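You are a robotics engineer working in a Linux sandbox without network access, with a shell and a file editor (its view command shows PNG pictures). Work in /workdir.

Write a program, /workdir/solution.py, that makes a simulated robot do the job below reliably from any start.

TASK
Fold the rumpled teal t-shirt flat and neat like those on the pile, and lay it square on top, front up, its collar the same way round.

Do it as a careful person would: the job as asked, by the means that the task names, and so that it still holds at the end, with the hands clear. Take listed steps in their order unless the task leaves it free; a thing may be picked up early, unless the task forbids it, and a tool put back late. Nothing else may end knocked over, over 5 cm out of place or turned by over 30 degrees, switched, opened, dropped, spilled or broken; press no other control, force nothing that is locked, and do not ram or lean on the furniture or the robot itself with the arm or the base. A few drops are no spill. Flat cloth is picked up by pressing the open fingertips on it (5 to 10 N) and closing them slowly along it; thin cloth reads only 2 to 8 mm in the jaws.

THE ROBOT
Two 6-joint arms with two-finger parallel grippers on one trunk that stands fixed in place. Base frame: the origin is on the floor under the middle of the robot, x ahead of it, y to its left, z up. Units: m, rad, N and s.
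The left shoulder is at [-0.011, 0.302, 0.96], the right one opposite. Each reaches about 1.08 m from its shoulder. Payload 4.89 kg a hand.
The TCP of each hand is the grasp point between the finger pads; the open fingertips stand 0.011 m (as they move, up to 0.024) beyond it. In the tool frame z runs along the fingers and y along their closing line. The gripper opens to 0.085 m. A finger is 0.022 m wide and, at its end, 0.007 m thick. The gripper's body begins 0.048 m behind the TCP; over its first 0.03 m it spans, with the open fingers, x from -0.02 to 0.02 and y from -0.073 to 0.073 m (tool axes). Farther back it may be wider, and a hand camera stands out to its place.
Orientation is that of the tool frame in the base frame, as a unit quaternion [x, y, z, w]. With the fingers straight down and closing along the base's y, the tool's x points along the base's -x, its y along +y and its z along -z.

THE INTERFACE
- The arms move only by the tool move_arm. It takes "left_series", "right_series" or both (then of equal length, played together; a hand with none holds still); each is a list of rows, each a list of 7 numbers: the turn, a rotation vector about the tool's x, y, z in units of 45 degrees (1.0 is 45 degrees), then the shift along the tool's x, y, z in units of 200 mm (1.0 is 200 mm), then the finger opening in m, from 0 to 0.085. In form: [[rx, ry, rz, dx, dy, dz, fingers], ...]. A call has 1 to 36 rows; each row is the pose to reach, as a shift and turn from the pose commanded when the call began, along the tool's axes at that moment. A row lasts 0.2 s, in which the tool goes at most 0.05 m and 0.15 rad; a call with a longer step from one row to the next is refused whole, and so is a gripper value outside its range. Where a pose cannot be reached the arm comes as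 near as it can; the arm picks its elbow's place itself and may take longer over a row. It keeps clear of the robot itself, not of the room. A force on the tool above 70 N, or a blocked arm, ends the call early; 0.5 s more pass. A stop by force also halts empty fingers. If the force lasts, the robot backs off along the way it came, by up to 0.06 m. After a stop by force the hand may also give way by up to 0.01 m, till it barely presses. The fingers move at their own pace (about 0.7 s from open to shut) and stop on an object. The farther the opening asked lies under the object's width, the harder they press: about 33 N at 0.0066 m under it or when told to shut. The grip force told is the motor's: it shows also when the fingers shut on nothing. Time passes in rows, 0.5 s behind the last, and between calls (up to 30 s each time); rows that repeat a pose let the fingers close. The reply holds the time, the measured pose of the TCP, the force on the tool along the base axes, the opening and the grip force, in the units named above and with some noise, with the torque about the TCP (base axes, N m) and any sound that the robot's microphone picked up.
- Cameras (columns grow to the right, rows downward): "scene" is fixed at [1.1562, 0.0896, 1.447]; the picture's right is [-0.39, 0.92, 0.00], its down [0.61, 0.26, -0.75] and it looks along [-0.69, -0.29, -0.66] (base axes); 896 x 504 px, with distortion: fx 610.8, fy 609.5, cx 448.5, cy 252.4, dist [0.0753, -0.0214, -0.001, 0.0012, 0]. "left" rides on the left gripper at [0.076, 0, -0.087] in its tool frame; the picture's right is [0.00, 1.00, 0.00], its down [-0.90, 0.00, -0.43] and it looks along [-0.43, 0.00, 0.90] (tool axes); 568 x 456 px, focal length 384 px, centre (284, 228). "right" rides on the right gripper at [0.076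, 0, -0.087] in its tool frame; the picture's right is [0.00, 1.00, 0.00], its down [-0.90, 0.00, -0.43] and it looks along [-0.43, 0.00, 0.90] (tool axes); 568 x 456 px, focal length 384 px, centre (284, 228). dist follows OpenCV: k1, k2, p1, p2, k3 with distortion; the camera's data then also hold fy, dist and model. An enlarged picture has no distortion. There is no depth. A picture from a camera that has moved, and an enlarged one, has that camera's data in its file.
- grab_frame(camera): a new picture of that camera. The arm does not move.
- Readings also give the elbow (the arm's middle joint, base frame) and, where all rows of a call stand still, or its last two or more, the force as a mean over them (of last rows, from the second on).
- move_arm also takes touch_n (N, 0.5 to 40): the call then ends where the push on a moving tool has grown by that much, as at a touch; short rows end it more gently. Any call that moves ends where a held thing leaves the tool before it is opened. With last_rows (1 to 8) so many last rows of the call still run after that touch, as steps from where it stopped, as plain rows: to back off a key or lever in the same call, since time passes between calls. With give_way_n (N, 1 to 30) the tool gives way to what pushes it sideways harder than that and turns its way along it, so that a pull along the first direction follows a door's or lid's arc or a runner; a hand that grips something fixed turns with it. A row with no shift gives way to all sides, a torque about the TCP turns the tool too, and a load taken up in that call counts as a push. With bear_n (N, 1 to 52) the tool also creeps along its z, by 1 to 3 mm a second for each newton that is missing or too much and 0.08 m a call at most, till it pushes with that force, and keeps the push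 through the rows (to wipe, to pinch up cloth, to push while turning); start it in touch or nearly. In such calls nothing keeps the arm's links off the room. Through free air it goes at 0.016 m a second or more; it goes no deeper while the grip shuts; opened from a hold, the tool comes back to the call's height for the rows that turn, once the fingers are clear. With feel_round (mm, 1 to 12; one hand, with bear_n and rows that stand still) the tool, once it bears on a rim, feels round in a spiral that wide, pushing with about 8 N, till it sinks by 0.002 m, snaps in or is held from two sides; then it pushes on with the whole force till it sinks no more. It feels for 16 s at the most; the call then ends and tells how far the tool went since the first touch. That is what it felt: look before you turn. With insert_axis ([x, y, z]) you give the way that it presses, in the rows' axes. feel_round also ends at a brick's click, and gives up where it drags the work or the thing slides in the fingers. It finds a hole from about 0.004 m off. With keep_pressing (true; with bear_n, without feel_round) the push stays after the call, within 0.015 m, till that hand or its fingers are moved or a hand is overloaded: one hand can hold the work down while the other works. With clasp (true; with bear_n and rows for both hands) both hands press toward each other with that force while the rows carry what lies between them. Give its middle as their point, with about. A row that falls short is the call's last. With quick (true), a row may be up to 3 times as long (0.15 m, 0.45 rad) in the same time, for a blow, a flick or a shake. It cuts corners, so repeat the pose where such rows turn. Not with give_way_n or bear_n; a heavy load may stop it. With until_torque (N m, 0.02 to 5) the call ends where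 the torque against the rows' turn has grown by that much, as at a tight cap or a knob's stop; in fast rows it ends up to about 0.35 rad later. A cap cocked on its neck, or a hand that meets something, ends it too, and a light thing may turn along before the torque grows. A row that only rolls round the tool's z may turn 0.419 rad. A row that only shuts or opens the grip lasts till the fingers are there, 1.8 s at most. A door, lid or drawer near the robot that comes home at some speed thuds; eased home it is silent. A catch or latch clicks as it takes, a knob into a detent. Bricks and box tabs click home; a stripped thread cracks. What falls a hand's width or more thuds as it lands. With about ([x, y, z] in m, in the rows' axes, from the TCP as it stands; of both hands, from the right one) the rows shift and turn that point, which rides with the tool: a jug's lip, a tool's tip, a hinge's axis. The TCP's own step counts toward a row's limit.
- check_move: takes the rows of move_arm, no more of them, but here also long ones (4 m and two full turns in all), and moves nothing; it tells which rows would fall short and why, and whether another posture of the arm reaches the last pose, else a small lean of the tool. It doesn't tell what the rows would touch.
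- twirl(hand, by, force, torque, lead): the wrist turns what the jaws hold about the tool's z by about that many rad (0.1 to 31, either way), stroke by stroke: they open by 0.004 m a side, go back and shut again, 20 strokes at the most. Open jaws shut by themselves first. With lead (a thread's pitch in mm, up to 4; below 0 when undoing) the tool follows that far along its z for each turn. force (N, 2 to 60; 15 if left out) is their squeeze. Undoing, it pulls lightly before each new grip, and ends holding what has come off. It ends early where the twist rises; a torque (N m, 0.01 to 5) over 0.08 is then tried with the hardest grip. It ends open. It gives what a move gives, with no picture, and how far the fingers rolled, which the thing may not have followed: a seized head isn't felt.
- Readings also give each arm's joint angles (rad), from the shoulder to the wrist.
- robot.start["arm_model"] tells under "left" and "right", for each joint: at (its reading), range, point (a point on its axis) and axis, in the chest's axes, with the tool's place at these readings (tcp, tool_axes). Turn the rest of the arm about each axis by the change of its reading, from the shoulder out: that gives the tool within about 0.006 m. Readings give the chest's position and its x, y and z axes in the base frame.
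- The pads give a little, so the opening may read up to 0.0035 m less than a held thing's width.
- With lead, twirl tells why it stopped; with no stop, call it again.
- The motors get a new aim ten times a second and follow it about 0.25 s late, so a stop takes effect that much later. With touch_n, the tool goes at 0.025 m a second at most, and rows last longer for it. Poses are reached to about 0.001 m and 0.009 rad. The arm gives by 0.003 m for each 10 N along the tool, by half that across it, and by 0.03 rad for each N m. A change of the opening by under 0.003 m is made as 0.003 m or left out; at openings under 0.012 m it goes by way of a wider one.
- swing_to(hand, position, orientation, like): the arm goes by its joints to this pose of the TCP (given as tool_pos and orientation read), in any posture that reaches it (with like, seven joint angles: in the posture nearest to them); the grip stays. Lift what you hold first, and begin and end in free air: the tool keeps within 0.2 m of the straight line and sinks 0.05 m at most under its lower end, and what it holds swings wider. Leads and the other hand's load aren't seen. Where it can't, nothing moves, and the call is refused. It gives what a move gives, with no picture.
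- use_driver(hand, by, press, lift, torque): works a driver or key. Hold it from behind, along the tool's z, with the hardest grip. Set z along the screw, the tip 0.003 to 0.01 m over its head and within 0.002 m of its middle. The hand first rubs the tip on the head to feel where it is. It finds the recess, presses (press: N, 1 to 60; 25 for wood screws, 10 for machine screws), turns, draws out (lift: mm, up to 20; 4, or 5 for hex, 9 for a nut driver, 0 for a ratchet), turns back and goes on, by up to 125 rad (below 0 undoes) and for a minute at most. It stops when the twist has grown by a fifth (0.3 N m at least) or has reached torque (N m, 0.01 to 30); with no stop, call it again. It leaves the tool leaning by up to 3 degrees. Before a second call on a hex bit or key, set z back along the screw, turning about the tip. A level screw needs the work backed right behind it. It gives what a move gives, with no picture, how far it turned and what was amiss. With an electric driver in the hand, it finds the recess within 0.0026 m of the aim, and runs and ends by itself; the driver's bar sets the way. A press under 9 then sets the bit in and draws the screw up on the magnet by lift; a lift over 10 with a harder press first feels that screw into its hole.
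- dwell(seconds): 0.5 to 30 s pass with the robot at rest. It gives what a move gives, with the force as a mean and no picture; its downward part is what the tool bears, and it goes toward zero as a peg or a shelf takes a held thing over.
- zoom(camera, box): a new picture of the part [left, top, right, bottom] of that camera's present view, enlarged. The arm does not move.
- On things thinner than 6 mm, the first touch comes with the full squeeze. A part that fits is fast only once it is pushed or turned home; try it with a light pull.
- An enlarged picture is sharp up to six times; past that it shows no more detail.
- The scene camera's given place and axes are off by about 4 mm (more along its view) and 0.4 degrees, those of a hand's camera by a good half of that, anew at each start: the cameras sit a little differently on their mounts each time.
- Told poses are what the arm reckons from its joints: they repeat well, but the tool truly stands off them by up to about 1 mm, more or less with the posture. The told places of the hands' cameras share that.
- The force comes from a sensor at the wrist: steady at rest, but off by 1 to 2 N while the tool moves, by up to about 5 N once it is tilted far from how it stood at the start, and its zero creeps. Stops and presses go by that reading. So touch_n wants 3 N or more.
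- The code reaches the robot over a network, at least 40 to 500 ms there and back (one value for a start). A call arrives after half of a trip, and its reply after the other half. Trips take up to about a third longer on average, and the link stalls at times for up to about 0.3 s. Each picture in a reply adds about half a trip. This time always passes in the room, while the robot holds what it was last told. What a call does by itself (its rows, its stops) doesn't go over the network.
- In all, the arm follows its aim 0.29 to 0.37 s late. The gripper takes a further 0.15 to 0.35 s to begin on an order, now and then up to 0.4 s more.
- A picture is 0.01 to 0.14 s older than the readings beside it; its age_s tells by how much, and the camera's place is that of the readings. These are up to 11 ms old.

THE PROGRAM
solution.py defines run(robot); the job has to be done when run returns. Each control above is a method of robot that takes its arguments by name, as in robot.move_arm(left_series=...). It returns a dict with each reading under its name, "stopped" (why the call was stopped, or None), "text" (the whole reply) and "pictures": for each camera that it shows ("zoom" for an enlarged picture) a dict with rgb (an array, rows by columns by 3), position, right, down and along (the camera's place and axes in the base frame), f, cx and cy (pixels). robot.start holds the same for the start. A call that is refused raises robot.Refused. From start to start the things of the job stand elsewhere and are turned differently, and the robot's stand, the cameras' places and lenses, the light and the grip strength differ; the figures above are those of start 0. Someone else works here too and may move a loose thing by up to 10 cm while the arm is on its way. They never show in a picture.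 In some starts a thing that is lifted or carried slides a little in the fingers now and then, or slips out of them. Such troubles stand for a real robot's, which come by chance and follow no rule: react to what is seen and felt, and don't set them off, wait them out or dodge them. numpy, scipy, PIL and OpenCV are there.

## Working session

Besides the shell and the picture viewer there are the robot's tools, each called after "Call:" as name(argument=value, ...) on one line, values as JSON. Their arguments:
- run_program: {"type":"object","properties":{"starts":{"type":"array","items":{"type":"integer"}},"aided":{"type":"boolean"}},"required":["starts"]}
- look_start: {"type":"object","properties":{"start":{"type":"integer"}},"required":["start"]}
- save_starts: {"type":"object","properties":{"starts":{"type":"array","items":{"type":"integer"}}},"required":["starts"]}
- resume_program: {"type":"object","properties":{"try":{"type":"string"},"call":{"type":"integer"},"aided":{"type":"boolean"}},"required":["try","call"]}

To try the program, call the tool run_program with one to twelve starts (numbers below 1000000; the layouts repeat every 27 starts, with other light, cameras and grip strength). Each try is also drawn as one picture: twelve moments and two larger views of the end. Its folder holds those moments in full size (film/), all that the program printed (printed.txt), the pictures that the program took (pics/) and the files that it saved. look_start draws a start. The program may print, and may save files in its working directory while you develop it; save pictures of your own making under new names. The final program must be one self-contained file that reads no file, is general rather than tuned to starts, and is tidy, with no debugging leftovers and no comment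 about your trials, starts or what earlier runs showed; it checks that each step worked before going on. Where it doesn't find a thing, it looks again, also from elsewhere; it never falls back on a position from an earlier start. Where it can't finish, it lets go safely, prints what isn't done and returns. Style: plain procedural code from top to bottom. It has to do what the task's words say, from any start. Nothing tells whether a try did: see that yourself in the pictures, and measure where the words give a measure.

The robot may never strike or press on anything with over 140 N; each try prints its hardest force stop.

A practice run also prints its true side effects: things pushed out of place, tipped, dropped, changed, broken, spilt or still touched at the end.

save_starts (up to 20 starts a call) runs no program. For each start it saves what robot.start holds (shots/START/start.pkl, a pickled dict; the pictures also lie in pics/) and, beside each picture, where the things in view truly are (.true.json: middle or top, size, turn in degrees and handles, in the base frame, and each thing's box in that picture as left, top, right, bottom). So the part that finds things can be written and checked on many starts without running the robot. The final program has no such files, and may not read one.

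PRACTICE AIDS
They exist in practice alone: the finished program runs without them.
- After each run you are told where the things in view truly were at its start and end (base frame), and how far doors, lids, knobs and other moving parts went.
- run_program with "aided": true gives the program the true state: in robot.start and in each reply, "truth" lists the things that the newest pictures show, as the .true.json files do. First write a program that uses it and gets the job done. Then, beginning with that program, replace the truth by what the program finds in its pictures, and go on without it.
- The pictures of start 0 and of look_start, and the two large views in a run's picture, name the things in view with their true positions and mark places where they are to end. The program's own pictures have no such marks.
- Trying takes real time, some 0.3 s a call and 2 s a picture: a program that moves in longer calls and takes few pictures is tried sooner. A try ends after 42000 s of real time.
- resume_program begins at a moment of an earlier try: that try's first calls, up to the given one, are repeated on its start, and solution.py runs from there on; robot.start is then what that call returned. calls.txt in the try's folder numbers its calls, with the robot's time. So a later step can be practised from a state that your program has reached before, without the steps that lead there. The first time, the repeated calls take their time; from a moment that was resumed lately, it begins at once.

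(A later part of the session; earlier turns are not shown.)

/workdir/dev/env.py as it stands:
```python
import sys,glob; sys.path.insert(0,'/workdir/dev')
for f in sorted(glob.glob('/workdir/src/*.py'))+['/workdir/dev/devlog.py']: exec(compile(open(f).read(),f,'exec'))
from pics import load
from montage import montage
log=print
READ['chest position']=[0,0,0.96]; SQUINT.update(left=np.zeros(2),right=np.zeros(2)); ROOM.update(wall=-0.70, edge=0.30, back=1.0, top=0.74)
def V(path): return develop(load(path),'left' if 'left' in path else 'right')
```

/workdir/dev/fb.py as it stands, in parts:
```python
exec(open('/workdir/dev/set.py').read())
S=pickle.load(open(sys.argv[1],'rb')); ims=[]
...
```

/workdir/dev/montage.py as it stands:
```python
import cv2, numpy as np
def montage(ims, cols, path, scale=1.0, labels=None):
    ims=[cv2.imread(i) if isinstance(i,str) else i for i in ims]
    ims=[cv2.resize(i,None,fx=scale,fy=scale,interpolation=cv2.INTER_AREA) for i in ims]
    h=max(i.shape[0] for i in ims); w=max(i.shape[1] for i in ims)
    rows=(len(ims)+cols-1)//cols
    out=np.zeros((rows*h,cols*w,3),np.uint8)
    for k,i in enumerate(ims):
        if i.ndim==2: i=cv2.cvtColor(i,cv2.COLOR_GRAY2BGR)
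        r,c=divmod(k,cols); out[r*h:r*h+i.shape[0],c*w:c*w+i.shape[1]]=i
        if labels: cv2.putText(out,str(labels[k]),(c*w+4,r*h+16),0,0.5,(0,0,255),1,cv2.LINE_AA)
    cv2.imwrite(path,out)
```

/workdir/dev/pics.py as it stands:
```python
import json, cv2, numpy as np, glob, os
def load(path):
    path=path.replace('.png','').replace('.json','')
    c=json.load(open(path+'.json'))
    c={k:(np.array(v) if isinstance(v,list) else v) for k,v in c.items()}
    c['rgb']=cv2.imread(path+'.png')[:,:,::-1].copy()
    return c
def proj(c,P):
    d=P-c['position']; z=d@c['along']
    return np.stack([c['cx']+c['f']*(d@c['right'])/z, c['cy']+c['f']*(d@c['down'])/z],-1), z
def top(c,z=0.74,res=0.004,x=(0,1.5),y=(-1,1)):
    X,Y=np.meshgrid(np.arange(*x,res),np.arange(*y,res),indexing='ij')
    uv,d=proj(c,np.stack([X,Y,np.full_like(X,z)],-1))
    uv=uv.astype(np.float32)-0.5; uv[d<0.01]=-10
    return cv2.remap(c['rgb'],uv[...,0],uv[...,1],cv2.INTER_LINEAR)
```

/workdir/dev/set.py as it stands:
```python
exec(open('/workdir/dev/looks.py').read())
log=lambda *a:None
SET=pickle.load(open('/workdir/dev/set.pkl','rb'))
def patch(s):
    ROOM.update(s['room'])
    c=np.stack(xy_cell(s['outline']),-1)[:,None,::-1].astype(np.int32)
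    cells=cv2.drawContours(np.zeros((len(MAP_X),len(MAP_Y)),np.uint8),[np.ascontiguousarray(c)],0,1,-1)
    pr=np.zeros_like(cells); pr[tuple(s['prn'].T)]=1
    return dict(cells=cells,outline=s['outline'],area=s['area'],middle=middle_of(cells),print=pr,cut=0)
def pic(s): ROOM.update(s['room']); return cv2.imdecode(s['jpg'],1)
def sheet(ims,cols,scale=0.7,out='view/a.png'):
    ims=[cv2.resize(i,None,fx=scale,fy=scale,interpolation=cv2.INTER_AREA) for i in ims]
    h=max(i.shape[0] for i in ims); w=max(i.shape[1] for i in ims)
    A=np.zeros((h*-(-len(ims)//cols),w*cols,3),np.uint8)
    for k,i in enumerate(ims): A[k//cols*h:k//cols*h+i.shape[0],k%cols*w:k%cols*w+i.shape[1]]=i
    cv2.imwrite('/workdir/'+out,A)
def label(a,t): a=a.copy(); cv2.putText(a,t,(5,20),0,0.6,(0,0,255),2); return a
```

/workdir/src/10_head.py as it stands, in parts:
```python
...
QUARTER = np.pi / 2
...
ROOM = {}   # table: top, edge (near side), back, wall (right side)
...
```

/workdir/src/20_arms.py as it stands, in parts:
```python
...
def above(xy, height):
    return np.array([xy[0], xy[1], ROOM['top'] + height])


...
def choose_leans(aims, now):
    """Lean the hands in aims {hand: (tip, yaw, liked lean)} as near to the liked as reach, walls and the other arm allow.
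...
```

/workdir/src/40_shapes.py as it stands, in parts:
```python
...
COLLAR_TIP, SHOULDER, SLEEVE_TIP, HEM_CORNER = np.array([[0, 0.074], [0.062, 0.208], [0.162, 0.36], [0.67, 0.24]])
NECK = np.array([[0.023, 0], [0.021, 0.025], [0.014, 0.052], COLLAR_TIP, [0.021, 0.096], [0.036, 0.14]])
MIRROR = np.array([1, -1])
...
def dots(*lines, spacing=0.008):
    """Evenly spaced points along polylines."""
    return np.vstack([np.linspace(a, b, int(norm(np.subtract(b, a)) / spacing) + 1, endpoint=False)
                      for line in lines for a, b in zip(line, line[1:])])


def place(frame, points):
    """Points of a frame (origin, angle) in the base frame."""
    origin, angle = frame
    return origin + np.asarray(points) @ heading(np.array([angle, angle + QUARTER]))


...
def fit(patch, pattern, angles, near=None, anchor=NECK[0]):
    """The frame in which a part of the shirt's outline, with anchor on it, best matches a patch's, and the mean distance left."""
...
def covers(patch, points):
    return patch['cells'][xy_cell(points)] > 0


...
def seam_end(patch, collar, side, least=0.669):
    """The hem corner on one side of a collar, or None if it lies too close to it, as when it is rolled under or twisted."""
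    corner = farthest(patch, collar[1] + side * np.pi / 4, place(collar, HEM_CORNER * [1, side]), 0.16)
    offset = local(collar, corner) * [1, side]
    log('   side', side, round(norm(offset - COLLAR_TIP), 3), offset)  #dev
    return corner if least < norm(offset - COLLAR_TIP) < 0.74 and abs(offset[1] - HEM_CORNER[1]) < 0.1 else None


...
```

View /workdir/view/a.png

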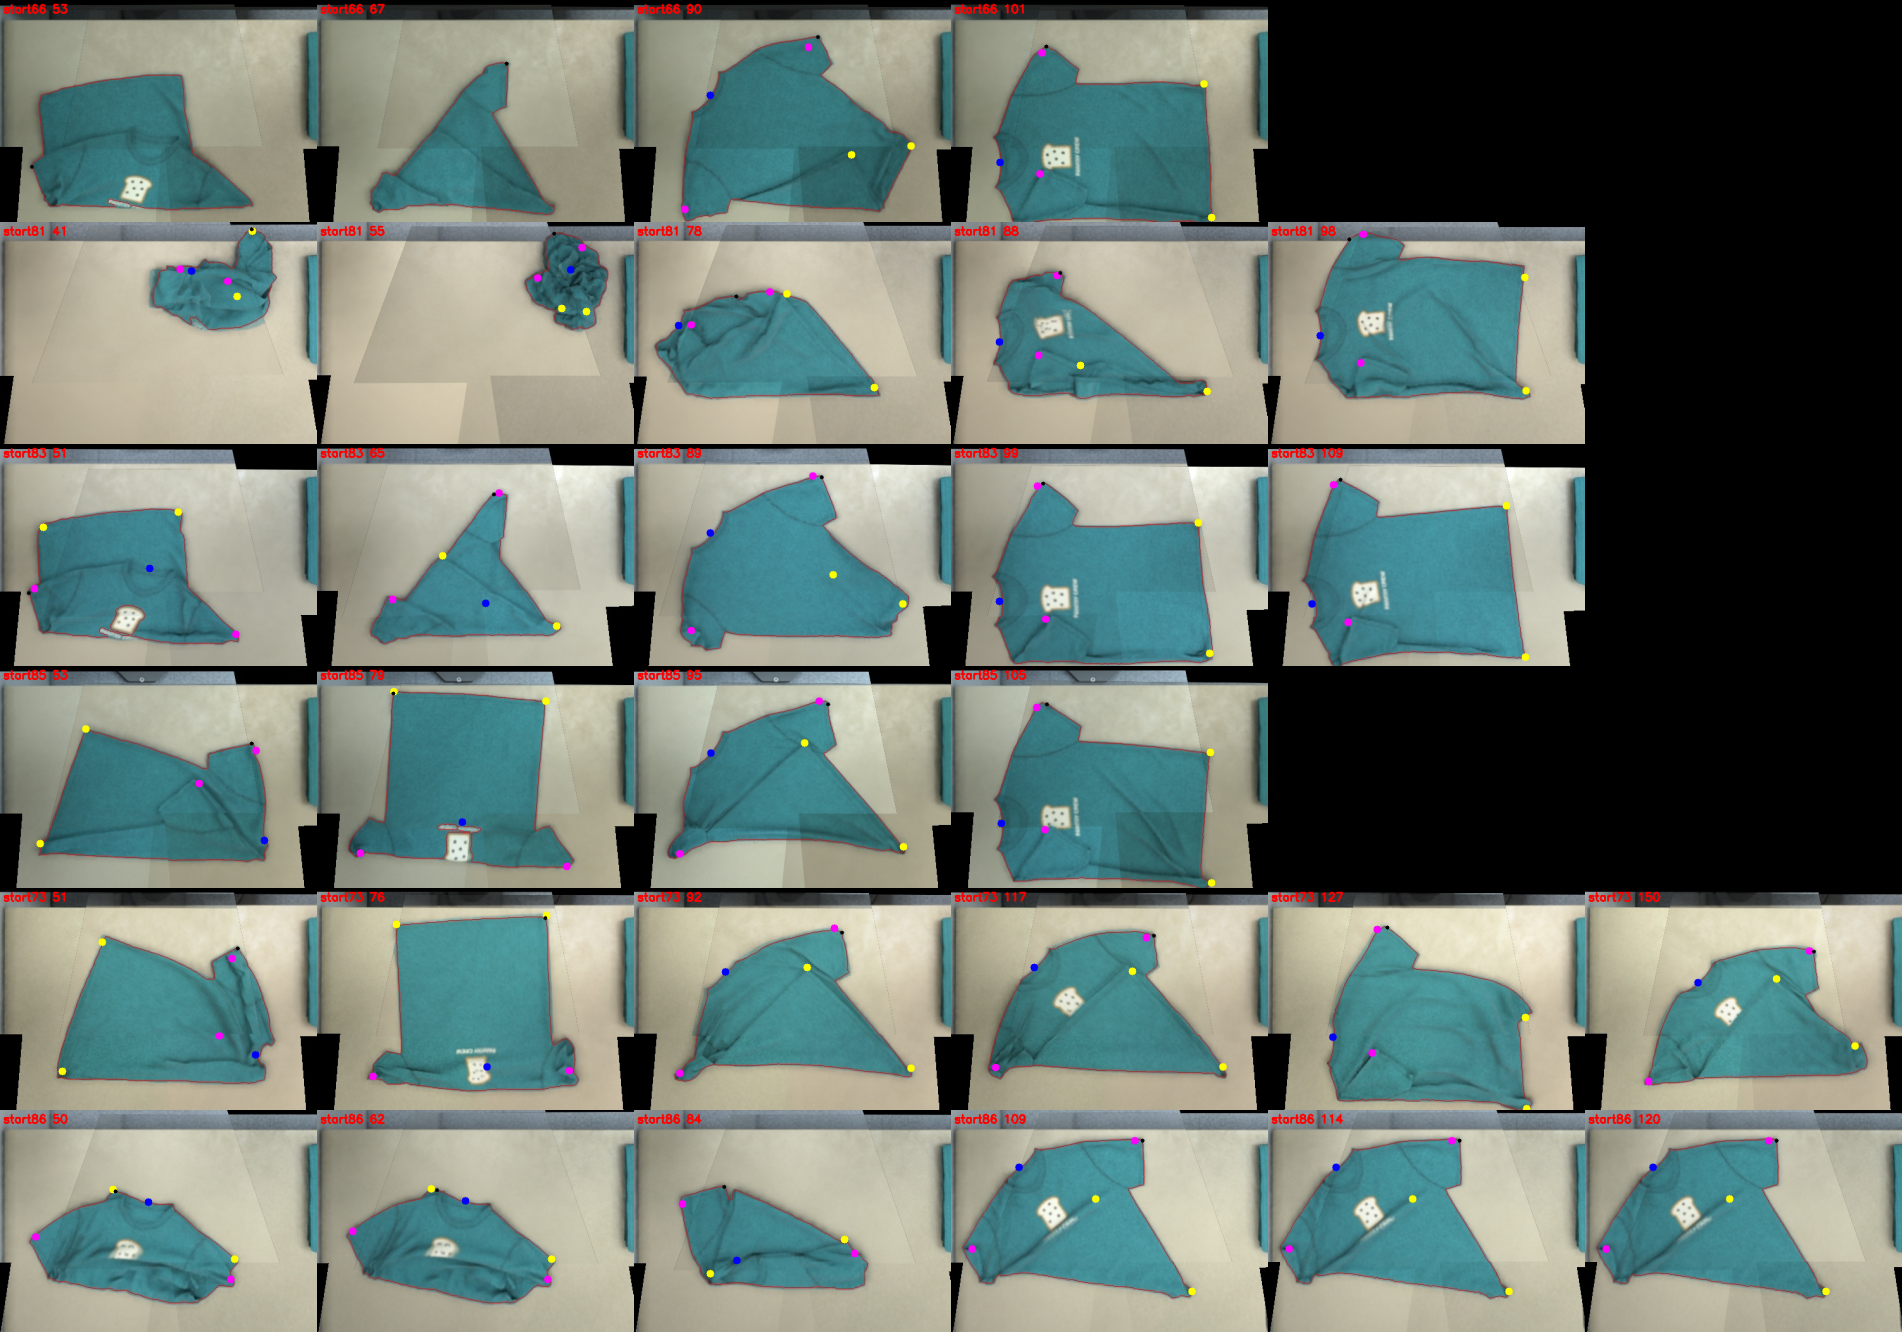

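```bash
cd /workdir && grep -vE "move|truth" runs/041_start73/log.txt | cut -c1-120 | sed -n '18,60p'; dev/lg 041_start81 28 70 220 | grep -v "collar\|truth" | cut -c1-230; cat > /tmp/t.py <<'EOF'
exec(open('/workdir/dev/env.py').read())
ROOM.update(wall=-0.6,edge=0.6,back=1.3)
now={'left':(above([0.5,0.52],0.35),0,np.zeros(2)),'right':(above([0.6,-0.2],0.6),QUARTER,np.array([0.2,0.2]))}
for x,y,h in (0.45,0.08,0.86),(0.7,-0.02,0.84),(0.7,0.08,0.84),(0.7,-0.1,0.84),(0.68,0.0,0.82),(0.75,0.18,0.7):
    n,f=choose_leans({'right':(above([x,y],h),QUARTER,np.zeros(2))},now); print(x,y,h,n['right'][2],norm(n['right'][2]),f)
EOF
python3 /tmp/t.py
```

```text
[  469   82.4] pinch [0.392 0.082 1.571 1.571] 0.0
[  680  100.6] pinch [ 0.484 -0.092 -1.571 -1.571] 0.0
[  873  114.2]    span 0.66 4.25
[  995  121.2] === stage 0 False
[ 1015  123.8] look 0.27 cut 0.0 2 print 83
[ 1015  123.8]    collar 1 [0.833 0.091] -2.94 0.0054
[ 1015  123.8]    collar -1 [ 0.843 -0.074] 3.06 0.0052
[ 1015  123.8] pinch [ 0.295  0.044 -1.571 -1.571] [ 0.778 -0.484  1.571  1.571] 0.0
[ 1288  145.2]    span 0.71 0.8
[ 1382  152.0] === stage 0 False
[ 1399  154.6] look 0.195 cut 0.0 2 print 0
[ 1400  154.6]    collar 1 [ 0.575 -0.467] 1.17 0.0034
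[ 1400  154.6]    collar -1 [ 0.446 -0.392] 0.93 0.0034
[ 1401  158.3] pinch [ 0.338 -0.019  1.571  1.571] 0.0
[ 1562  175.7] pinch [ 0.514  0.018 -1.571 -1.571] 0.0
[ 1740  195.4]    span 0.71 0.8
[ 1803  202.4] === stage 0 False
[ 1817  205.1] look 0.217 cut 0.0 2 print 68
[ 1817  205.1]    collar 1 [ 0.425 -0.41 ] 0.75 0.0027
[ 1817  205.1]    collar -1 [ 0.418 -0.404] 0.79 0.0029
[ 1817  205.1]    side 1 0.688 [0.675 0.205]
[ 1817  205.1] pinch [ 0.769  0.186 -2.378 -2.378] [ 0.351 -0.214  0.764  0.764] 0.0
[ 1963  224.5] === stage 0 False
[ 1977  227.1] look 0.254 cut 0.0 2 print 0
[ 1977  227.1]    collar 1 [ 0.667 -0.477] 1.52 0.0029
[ 1978  227.1]    collar -1 [ 0.661 -0.477] 1.46 0.003
[ 1978  227.1]    side 1 0.614 [0.608 0.16 ]
[ 1978  227.1]    side -1 0.657 [0.652 0.156]
[ 1979  230.8] pinch [ 0.327 -0.291  1.571  1.379] 0.0
[ 2101  248.1] pinch [ 0.447 -0.036 -1.571 -1.571] 0.0
[ 2246  267.8]    span 0.71 2.45
[ 2309  274.7] === stage 0 False
[ 2321  277.3] look 0.196 cut 0.0 2 print 58
[ 2321  277.3]    collar 1 [ 0.469 -0.317] 0.74 0.0022
[ 2321  277.3]    collar -1 [ 0.473 -0.321] 0.71 0.0023
[ 2321  277.3]    side 1 0.584 [0.566 0.221]
[ 2321  277.3]    side -1 0.406 [0.401 0.009]
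[ 2323  280.9] pinch [0.397 0.046 1.571 1.571] 0.0
[ 2473  299.5] pinch [ 0.514 -0.089 -1.571 -1.571] 0.0
[ 2606  312.9]    span 0.66 2.8
[ 2720  331.3] END the shirt is not folded on the pile: the shirt would not lie flat and folded
28.0] move 5 q l [.643 .111 1.315] ln[.08 .] off[2 -1 1]8 F[-.2, .0, .2] w.0853 r [.641 -.325 1.315] ln[.05 .] off[-1 -1 0]3 F[-.7, .7, -.4] w.0853 
28.0] look .041 cut .0 2 print 0
30.5] move 5 q l [.5 .518 1.091] ln[. -.01] off[-1 -1 1]13 F[-.5, .2, .0] w.0853 
30.5] pinch [.735 -.279 1.571 1.571] .0
33.3] move 10 q r [.736 -.279 .746] ln[.01 .] off[1 0 4]8 F[.0, .5, 7.4] w.0404 
39.1] move 1 r [.736 -.279 .747] ln[. .] off[1 0 5]3 F[-1.9, 1.6, 9.7] w.0027 
44.5] move 23 q r [.45 .081 1.601] ln[.44 .79] off[0 -1 1]3 F[-1.1, .7, -4.9] w.0016 
48.3] move 20 q stopped in row 15 (right hand): the held thing left the tool; the commanded pose is now the measured one r [.746 -.158 1.142] ln[.03 .02] off[0 292 43]271 F[.0, .8, -.1] w.0 
48.3] TROUBLE stopped in row 15 (right hand): the held thing left the tool; the commanded pose is now the measured one
50.1] move 1 l [.5 .519 1.09] ln[-. -.] off[0 -1 0]5 F[-.2, -.1, .0] w.0504 r [.746 -.158 1.142] ln[.03 .02] off[0 1 0]4 F[-.2, 1.2, -.6] w.0504 
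51.1] move 1 q l [.5 .519 1.09] ln[-. -.] off[0 -1 0]5 F[-.6, .2, .3] w.0504 r [.746 -.158 1.142] ln[.03 .02] off[0 1 0]4 F[-.2, 1.3, -.7] w.0504 
51.1] === stage 0 False
53.4] move 7 q l [.642 .112 1.316] ln[.07 -.02] off[1 0 2]7 F[-.1, .3, .1] w.0853 r [.641 -.324 1.314] ln[.05 .] off[0 0 0]3 F[-.3, .6, -.3] w.0853 
53.4] look .073 cut .0 2 print 0
56.2] move 5 q l [.499 .518 1.09] ln[. -.01] off[-1 -2 0]10 F[.4, .3, -.3] w.0853 
56.2] pinch [.629 .141 1.571 1.571] .0
59.1] move 10 q r [.629 .141 .745] ln[. .] off[0 0 3]6 F[-.1, .3, 6.9] w.0404 
64.8] move 1 r [.63 .141 .747] ln[.01 -.] off[1 0 4]9 F[.7, 1.5, 7.8] w.0032 
0.45 0.08 0.86 [0.54 0.71] 0.8920201791439469 0.0
0.7 -0.02 0.84 [0.865 0.61 ] 1.058454061355522 0.0
0.7 0.08 0.84 [0.89  0.815] 1.20678291336926 0.0
0.7 -0.1 0.84 [0.875 0.43 ] 0.9749487166000061 0.0
0.68 0.0 0.82 [0.765 0.615] 0.9815548889389728 9.691940547706945e-05
0.75 0.18 0.7 [0.895 0.63 ] 1.0944976016419583 0.0
```

```bash
cd /workdir && grep -vE "move|truth" runs/041_start83/log.txt | cut -c1-120 | tail -18; python3 - <<'EOF'
import pickle
S=sum((pickle.load(open(f,'rb')) for f in ('/workdir/dev/set.pkl','/tmp/set40.pkl','/tmp/set41.pkl')),[])
pickle.dump(S,open('/workdir/dev/set.pkl','wb')); print(len(S))
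EOF
cat > /tmp/t.py <<'EOF'
exec(open('/workdir/dev/set.py').read())
LOW=np.array([0.292,0.295]); MID=(SHOULDER+SLEEVE_TIP)/2
pats={'old':dots(NECK[:4]*MIRROR,NECK,[NECK[-1],SHOULDER]),'n3':dots(NECK[:3]*MIRROR,NECK,[NECK[-1],SHOULDER]),'n3mid':dots(NECK[:3]*MIRROR,NECK,[NECK[-1],SHOULDER,MID]),'n4mid':dots(NECK[:4]*MIRROR,NECK,[NECK[-1],SHOULDER,MID]),'n3tip':dots(NECK[:3]*MIRROR,NECK,[NECK[-1],SHOULDER,SLEEVE_TIP])}
R={n:[] for n in pats}
for k,s in enumerate(SET):
    if s['truth'] is None or s['area']<0.17: continue
    p=patch(s)
    for n,pat in pats.items():
        c,m=fit(p,pat,np.arange(0.3,2.0,0.08))
        ok=covers(p, place(c, [(0.1, 0), (0.25, 0.1)])).all() and seam_end(p,c,1,0.64) is not None
        R[n].append((k,m,norm(c[0]-s['truth'][1][:2]),ok))
        if s['run']=='041_start73': print(s['n'],n,c,round(m,4),ok)
for n in R:
    r=np.array(R[n]); r=r[r[:,3]>0]
    print(n,[(t,int(((r[:,1]<t)&(r[:,2]<0.045)).sum()),int(((r[:,1]<t)&(r[:,2]>=0.045)).sum())) for t in (0.0025,0.003,0.0035,0.004,0.005)])
EOF
python3 /tmp/t.py
```

```text
[ 1433  154.8]    collar -1 [ 0.659 -0.384] 0.88 0.0016
[ 1433  154.8]    side 1 0.644 [0.62  0.247]
[ 1433  154.8] pinch [ 0.873  0.237 -2.207 -2.207] [ 0.554 -0.195  0.935  0.935] 0.0
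[ 1593  171.7] === stage 0 False
[ 1604  174.5] look 0.292 cut 0.0 2 print 102
[ 1604  174.5]    near half 1.65 0.0045 0.0011 1.0
[ 1604  174.5]    side 1 0.665 [0.656 0.186]
[ 1604  174.5]    collar 1 [ 0.876 -0.473] 1.65 0.0013
[ 1604  174.5]    collar -1 [ 0.882 -0.473] 1.57 0.0014
[ 1604  174.5]    side 1 0.665 [0.655 0.189]
[ 1604  174.5]    side -1 0.688 [0.68  0.179]
[ 1604  174.5] pinch [ 1.052  0.193 -1.552 -0.976] [ 1.063 -0.396  1.59   2.358] 0.0
[ 1752  192.8] === stage 0 False
[ 1762  195.4] look 0.299 cut 0.0 2 print 95
[ 1762  195.4]    near half 1.66 0.0046 0.0014 1.0
[ 1762  195.4]    side 1 0.671 [0.65  0.242]
[ 1762  195.4] pinch [ 0.708  0.124 -1.499 -1.499] [ 0.75  -0.464  1.643  1.643] 0.0
[ 1899  213.2] === stage 1 False
509
51 old (array([ 0.591, -0.453]), 1.3650000000000002) 0.0062 False
51 n3 (array([ 0.751, -0.499]), 1.445) 0.0062 False
51 n3mid (array([ 0.789, -0.485]), 1.6175000000000004) 0.0071 False
51 n4mid (array([ 0.589, -0.453]), 1.3650000000000002) 0.0073 False
51 n3tip (array([ 0.795, -0.473]), 1.7100000000000004) 0.0067 True
76 old (array([ 0.497, -0.425]), 1.7100000000000004) 0.0065 False
76 n3 (array([ 0.497, -0.427]), 1.7150000000000005) 0.0065 False
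76 n3mid (array([ 0.328, -0.417]), 0.48500000000000004) 0.0068 True
76 n4mid (array([ 0.328, -0.417]), 0.48500000000000004) 0.0085 True
76 n3tip (array([ 0.334, -0.418]), 0.54) 0.0068 True
92 old (array([ 0.571, -0.465]), 1.1550000000000002) 0.0034 False
92 n3 (array([ 0.57 , -0.467]), 1.1425) 0.0019 False
92 n3mid (array([ 0.572, -0.469]), 1.125) 0.003 False
92 n4mid (array([ 0.458, -0.404]), 0.78) 0.004 True
92 n3tip (array([ 0.456, -0.4  ]), 0.78) 0.0034 True
117 old (array([ 0.425, -0.411]), 0.7375) 0.0026 True
117 n3 (array([ 0.425, -0.413]), 0.7375) 0.0019 True
117 n3mid (array([ 0.427, -0.415]), 0.7250000000000001) 0.0021 True
117 n4mid (array([ 0.427, -0.415]), 0.7250000000000001) 0.0028 True
117 n3tip (array([ 0.416, -0.408]), 0.675) 0.0032 True
127 old (array([ 0.665, -0.477]), 1.5250000000000001) 0.003 False
127 n3 (array([ 0.665, -0.477]), 1.5250000000000001) 0.003 False
127 n3mid (array([ 0.667, -0.477]), 1.5250000000000001) 0.0025 False
127 n4mid (array([ 0.667, -0.477]), 1.5250000000000001) 0.0026 False
127 n3tip (array([ 0.665, -0.477]), 1.5250000000000001) 0.0031 False
150 old (array([ 0.469, -0.319]), 0.7250000000000001) 0.0022 False
150 n3 (array([ 0.466, -0.317]), 0.7000000000000001) 0.0021 False
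150 n3mid (array([ 0.466, -0.317]), 0.6875000000000001) 0.0022 False
150 n4mid (array([ 0.466, -0.317]), 0.6875000000000001) 0.0025 False
150 n3tip (array([ 0.464, -0.316]), 0.675) 0.0034 False
old [(0.0025, 188, 0), (0.003, 194, 0), (0.0035, 194, 0), (0.004, 195, 1), (0.005, 196, 3)]
n3 [(0.0025, 193, 0), (0.003, 193, 0), (0.0035, 194, 1), (0.004, 194, 2), (0.005, 195, 3)]
n3mid [(0.0025, 177, 0), (0.003, 190, 1), (0.0035, 191, 3), (0.004, 191, 4), (0.005, 192, 5)]
n4mid [(0.0025, 174, 0), (0.003, 191, 0), (0.0035, 193, 0), (0.004, 195, 0), (0.005, 197, 1)]
n3tip [(0.0025, 132, 0), (0.003, 158, 1), (0.0035, 172, 2), (0.004, 178, 4), (0.005, 185, 6)]
```

```bash
cd /workdir && wc -l src/*.py && cat src/10_head.py src/20_arms.py
```

```text
   29 src/10_head.py
  268 src/20_arms.py
  107 src/30_sight.py
  156 src/40_shapes.py
  178 src/50_room.py
  441 src/60_steps.py
 1179 total
"""Unfold a rumpled t-shirt with two arms, fold it and lay it on the pile."""
import cv2
import numpy as np
from numpy.linalg import norm
from scipy import ndimage
from scipy.spatial.transform import Rotation

SIDE = {'left': 1, 'right': -1}
OTHER = {'left': 'right', 'right': 'left'}
UP = np.array([0.0, 0.0, 1.0])
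QUARTER = np.pi / 2
TIP = 0.022                              # shut fingertips beyond the TCP
CAMERA = np.array([0.076, 0.0, -0.087])  # hand camera in the tool frame
CAMERA_PITCH = 0.445                     # between its view and the fingers
GIVE = 0.0003                            # of the arm, in m for each N
WIDE = 0.085                             # the fingers' full opening
SLOW, BRISK, FAST = 0.043, 0.07, 0.125    # m in a row

READ = {}   # newest readings
AIMED = {}  # pose last asked of each hand
GRIP = {}   # opening last asked of each hand
ROOM = {}   # table: top, edge (near side), back, wall (right side)
PILE = {}   # middle, facing (toward the collar), size, height, print (its place on the top shirt), side (its right edge), home (while it is slid aside)
SQUINT = {}  # by how many pixels each hand camera looks beside its told axis


class Trouble(Exception):
    """A step did not work out."""


# ---------------------------------------------------------------- arms

def pose(hand):
    return np.array(READ[hand + '_tool_pos']), Rotation.from_quat(READ[hand + '_orientation']).as_matrix()


def fingertip(hand):
    p, axes = pose(hand)
    return p + TIP * axes[:, 2]


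def heading(angle):
    return np.stack([np.cos(angle), np.sin(angle)], -1)


def bearing(v):
    return np.arctan2(v[..., 1], v[..., 0])


def wrap(angle, period=2 * np.pi):
    return (angle + period / 2) % period - period / 2


def above(xy, height):
    return np.array([xy[0], xy[1], ROOM['top'] + height])


def arm_base(hand):
    return np.array([0.06, 0.42 * SIDE[hand], 0.0]) + READ['chest position']


def tool_axes(yaw, lean):
    """Axes of a hand turned by yaw whose fingers lean from straight down along the vector lean (rad)."""
    lean = np.atleast_2d(lean)
    tilt = Rotation.from_rotvec(np.stack([lean[:, 1], -lean[:, 0], 0 * lean[:, 0]], -1))
    spin = Rotation.from_rotvec(np.reshape(yaw, (-1, 1)) * UP)
    return tilt.as_matrix() @ spin.as_matrix() * [-1, 1, -1]


def tool_pose(tip, yaw, lean):
    axes = tool_axes(yaw, lean)[0]
    return tip - TIP * axes[:, 2], axes


def lean_of(axes):
    return np.arccos(np.clip(-axes[2, 2], -1, 1)) * heading(bearing(axes[:, 2]))


GIRTH = np.array([0.075, 0.06, 0.06, 0.06, 0.07, 0.06, 0.045, 0.045, 0.045, 0.055, 0.055, 0.055, 0.045, 0.045, 0.035, 0.03])


def skeleton(hand, tip, yaw, lean):
    """Balls of radius GIRTH along the arm for each yaw and lean, and how far (m) each posture is out of bounds."""
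    axes = tool_axes(yaw, lean)
    base, along = arm_base(hand), axes[:, :, 2]
    wrist = tip - (0.242 + TIP) * along
    out = np.maximum(np.hypot(*(wrist - base)[:, :2].T), 0.14)
    swing = bearing(wrist - base) + SIDE[hand] * np.arcsin(0.134 / out)
    ahead = np.column_stack([heading(swing), 0 * swing])
    aside = np.cross(UP, ahead)
    inward = -SIDE[hand] * aside
    link = np.cross(along, aside)
    squareness = norm(link, axis=1)
    knuckle = wrist - 0.1 * link / (squareness[:, None] + 1e-9)
    cuff = knuckle - 0.134 * inward
    span = norm(cuff - base, axis=1)
    rise = np.arctan2(cuff[:, 2] - base[2], ((cuff - base) * ahead).sum(1))
    rise += np.arccos(np.clip((0.425 ** 2 + span ** 2 - 0.392 ** 2) / (0.85 * span), -1, 1))
    upper = 0.425 * (np.cos(rise)[:, None] * ahead + np.sin(rise)[:, None] * UP)
    camera = tip - TIP * along + axes @ CAMERA
    balls = np.stack([base + 0.138 * inward + k * upper for k in np.linspace(0, 1, 5)]
                     + [cuff + k * (base + upper - cuff) for k in np.linspace(1, 0, 5)]
                     + [knuckle, wrist, wrist + 0.08 * along, wrist + 0.16 * along, tip - 0.04 * along, camera], 1)
    lowest = np.minimum.reduce([camera[:, 2] - 0.042, cuff[:, 2] - 0.09,
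                                tip[2] - 0.07 * along[:, 2] - 0.065 * abs(axes[:, 2, 1]) - 0.005])
    roll = np.arctan2((np.cross(link, axes[:, :, 0]) * along).sum(1), -(link * axes[:, :, 0]).sum(1))
    roll = yaw - swing + wrap(roll - yaw + swing)
    excess = [0.1 * (abs(roll) - 2.9), span - 0.806, 0.24 - span, 0.3 - out, 0.3 * (0.45 - squareness), ROOM['top'] - lowest,
              ROOM['wall'] + 0.03 - (balls[:, :, 1] - GIRTH).min(1), (balls[:, :, 0] + GIRTH).max(1) + 0.03 - ROOM['back']]
    return balls, np.maximum(excess, 0).sum(0)


def crowding(balls, other):
    """How far (m) each posture comes inside the margin round the other arm."""
    square = (balls ** 2).sum(-1)[..., None] + (other ** 2).sum(-1) - 2 * balls @ other.T
    gap = np.sqrt(np.maximum(square, 0)) - GIRTH[:, None] - GIRTH
    return np.maximum(0.035 - gap.min((1, 2)), 0)


def square_grid(half, step):
    ticks = np.arange(-half, half + step / 2, step)
    return np.stack(np.meshgrid(ticks, ticks), -1).reshape(-1, 2)


def choose_leans(aims, now):
    """Lean the hands in aims {hand: (tip, yaw, liked lean)} as near to the liked as reach, walls and the other arm allow.

    now holds (tip, yaw, lean) of both hands before; returns the same after, and how far it stays out of bounds.
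    """
    new = {hand: (*aims.get(hand, state)[:2], state[2]) for hand, state in now.items()}
    balls = {hand: skeleton(hand, *state)[0][0] for hand, state in new.items()}
    faults = {}
    for grid in square_grid(1.2, 0.2), square_grid(0.3, 0.075), square_grid(0.06, 0.02):
        for hand, (tip, yaw, liked) in aims.items():
            leans = np.vstack([new[hand][2] + grid, liked])
            mine, fault = skeleton(hand, tip, yaw, leans)
            fault += crowding(mine, balls[OTHER[hand]])
            best = np.argmin(((leans - liked) ** 2).sum(1) + 100 * fault)
            new[hand], balls[hand], faults[hand] = (tip, yaw, leans[best]), mine[best], fault[best]
    return new, max(faults.values())


def stance(hands=SIDE):
    """(fingertip, yaw, lean) of the hands as they were last aimed."""
    states = {}
    for hand in hands:
        (p, axes), joints = AIMED[hand], READ[hand + '_joint angles']
        lean = lean_of(axes)
        about = SIDE[hand] * (joints[6] - joints[0])
        yaw = bearing(tool_axes(0, lean)[0].T @ axes[:, 0] * [1, -1, 1])
        states[hand] = p + TIP * axes[:, 2], about + wrap(yaw - about), lean
    return states


def play(robot, stops, pace=SLOW, settle=0, **options):
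    """Move through stops, each {hand: (fingertip, yaw, lean)}, with the openings in GRIP. Returns why it stopped, or None."""
    now, rows = {hand: AIMED[hand] for hand in stops[0]}, []
    for stop in stops:
        new = {hand: tool_pose(*state) for hand, state in stop.items()}
        shift = {hand: new[hand][0] - now[hand][0] for hand in now}
        twist = {hand: Rotation.from_matrix(now[hand][1].T @ new[hand][1]).as_rotvec() for hand in now}
        count = int(max(max(norm(shift[hand]), norm(twist[hand]) / 3.1) for hand in now) / pace) + 1
        rows += [{hand: (p + k * shift[hand], axes @ Rotation.from_rotvec(k * twist[hand]).as_matrix())
                  for hand, (p, axes) in now.items()} for k in np.arange(1, count + 1) / count]
        now = new
    rows += rows[-1:] * settle
    while rows:
        part, rows = rows[:36], rows[36:]
        series = {}
        for hand in now:
            start, frame = AIMED[hand]
            series[hand + '_series'] = [np.r_[Rotation.from_matrix(frame.T @ row[hand][1]).as_rotvec() / (np.pi / 4),
                                              frame.T @ (row[hand][0] - start) / 0.2, GRIP[hand]].tolist() for row in part]
        READ.update(robot.move_arm(**series, quick=pace > SLOW, **options))
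        AIMED.update(part[-1])
        log_move(series, now, pace > SLOW, options)  #dev
        short = [hand for hand in now if norm(AIMED[hand][0] - pose(hand)[0]) > 0.02]
        AIMED.update({hand: pose(hand) for hand in now if READ['stopped'] or hand in short or hand + ' hand out of reach' in READ['text']})
        if READ['stopped'] or short:
            return READ['stopped'] or 'an arm fell short of its aim'
    return None


def plan(waypoints):
    """Stops for waypoints, each {hand: (fingertip[, yaw[, liked lean]])}, with more stops on the long legs."""
    now = last = stance()
    stops = []
    for waypoint in waypoints:
        aims = {hand: (np.asarray(aim[0], float), aim[1] if len(aim) > 1 else last[hand][1],
                       np.asarray(aim[2] if len(aim) > 2 else (0, 0), float)) for hand, aim in waypoint.items()}
        count = int(max(max(norm(aims[hand][0] - last[hand][0]) / 0.245,
                            abs(aims[hand][1] - last[hand][1]) / 1.15) for hand in aims)) + 1
        for k in np.arange(1, count + 1) / count:
            now, fault = choose_leans({hand: tuple(a + k * (b - a) for a, b in zip(last[hand], aims[hand])) for hand in aims}, now)
            if fault > 0.004: log('   strained', {h: now[h][0] for h in aims}, round(fault, 3))  #dev
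            stops.append({hand: now[hand] for hand in aims})
        last = aims
    return stops


def carry(robot, *waypoints, **options):
    stopped = play(robot, plan(waypoints), **options)
    if stopped:
        raise Trouble(stopped)


def skim(robot, *waypoints):
    """Move open fingers through waypoints that give the height of the lower fingertip."""
    play(robot, [{hand: (tip + 0.6 * GRIP[hand] * abs(tool_axes(yaw, lean)[0, 2, 1]) * UP, yaw, lean)
                  for hand, (tip, yaw, lean) in stop.items()} for stop in plan(waypoints)])


def set_fingers(robot, hands, opening):
    GRIP.update(dict.fromkeys(hands, opening))
    play(robot, [stance(hands)])


def viewpoint(eye, pitch, yaw=0.0):
    """The aim that puts a hand's camera at eye, looking pitch ahead of straight down."""
    lean = (pitch - CAMERA_PITCH) * heading(yaw)
    return eye + tool_axes(yaw, lean)[0] @ (TIP * UP - CAMERA), yaw, lean


def raise_hands(hands, height):
    """A waypoint that takes those of the hands that are lower straight up to this height over the table."""
    return {hand: (np.r_[tip[:2], max(tip[2], ROOM['top'] + height)], yaw, lean)
            for hand, (tip, yaw, lean) in stance(hands).items()}


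def park(robot, hand):
    carry(robot, raise_hands([hand], 0.15), {hand: (above([0.5, 0.1 + 0.42 * SIDE[hand]], 0.35), 0)}, pace=FAST)


def pinch_aims(spots, level=0.0):
    """Aims for spots {hand: (xy, yaw)} and their fault. The hands tilt only about their closing line, so both fingertips bear alike."""
    turns, tilts = (square_grid(0.72, 0.06) * [1.6, 1]).T
    unease = tilts ** 2 + turns ** 2
    options, balls = {}, {hand: skeleton(hand, *state)[0][0] for hand, state in stance().items()}
    for hand, (xy, yaw) in spots.items():
        leans = tilts[:, None] * heading(yaw + turns)
        options[hand] = leans, *skeleton(hand, above(xy, level + 0.005), yaw + turns, leans)
    trials = []
    for first in spots:
        for seed in np.argsort(unease + 100 * options[first][2])[:200:40]:
            balls[first], aims, faults, costs = options[first][1][seed], {}, {}, {}
            for hand in 2 * sorted(spots, key=lambda hand: hand == first):
                leans, mine, fault = options[hand]
                fault = fault + crowding(mine, balls[OTHER[hand]])
                best = np.argmin(unease + 100 * fault)
                tip = above(spots[hand][0], level + 0.002 + 0.009 * abs(np.sin(tilts[best])))
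                aims[hand], balls[hand] = (tip, spots[hand][1] + turns[best], leans[best]), mine[best]
                faults[hand], costs[hand] = fault[best], unease[best] + 100 * fault[best]
            trials.append((sum(costs.values()), aims, max(faults.values())))
    return min(trials, key=lambda trial: trial[0])[1:]


def pinch(robot, cloth, spots, opening=0.04, least=0.0012, level=0.0):
    """Press the open fingertips on a patch of cloth at spots {hand: (xy, yaw)} and shut them.

    A hand that then holds less than least opens again and tries deeper in the cloth.
    """
    for attempt in range(3):
        aims, fault = pinch_aims(spots, level)
        log('pinch', *[np.r_[s[0], s[1], aims[h][1]] for h, s in spots.items()], round(fault, 3))  #dev
        if fault > 0.028:
            raise Trouble('the cloth lies out of reach')

        def over(rise):
            return {hand: (tip + rise * UP, yaw, lean) for hand, (tip, yaw, lean) in aims.items()}

        if attempt:
            set_fingers(robot, aims, opening)
        GRIP.update(dict.fromkeys(aims, opening))
        approach = [] if attempt else plan([over(0.13)]) + [over(0.045)]
        stopped = play(robot, approach + [over(rise) for rise in (0.015, 0.004, 0)], FAST)
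        if stopped:
            raise Trouble(stopped)
        GRIP.update(dict.fromkeys(aims, 0.0))
        ease = {hand: np.clip(GIVE * (READ[hand + '_force'][2] - 6 - 2 * attempt), -0.002, 0.006) for hand in aims}
        play(robot, [{hand: over(ease[hand])[hand] for hand in aims}])
        if any(READ[hand + '_gripper_width'] > 0.009 for hand in aims):
            set_fingers(robot, aims, 0.0)
        spots = {hand: (xy + 0.005 * heading(bearing(cloth['middle'] - xy)), yaw)
                 for hand, (xy, yaw) in spots.items() if READ[hand + '_gripper_width'] < least}
        if not spots:
            return
        opening += 0.01
    check_hold(spots)


def holding(hand):
    return GRIP[hand] == 0 and READ[hand + '_gripper_width'] > 0.0008


def check_hold(hands):
    if not all(holding(hand) for hand in hands):
        raise Trouble('the cloth is not in the fingers')
```

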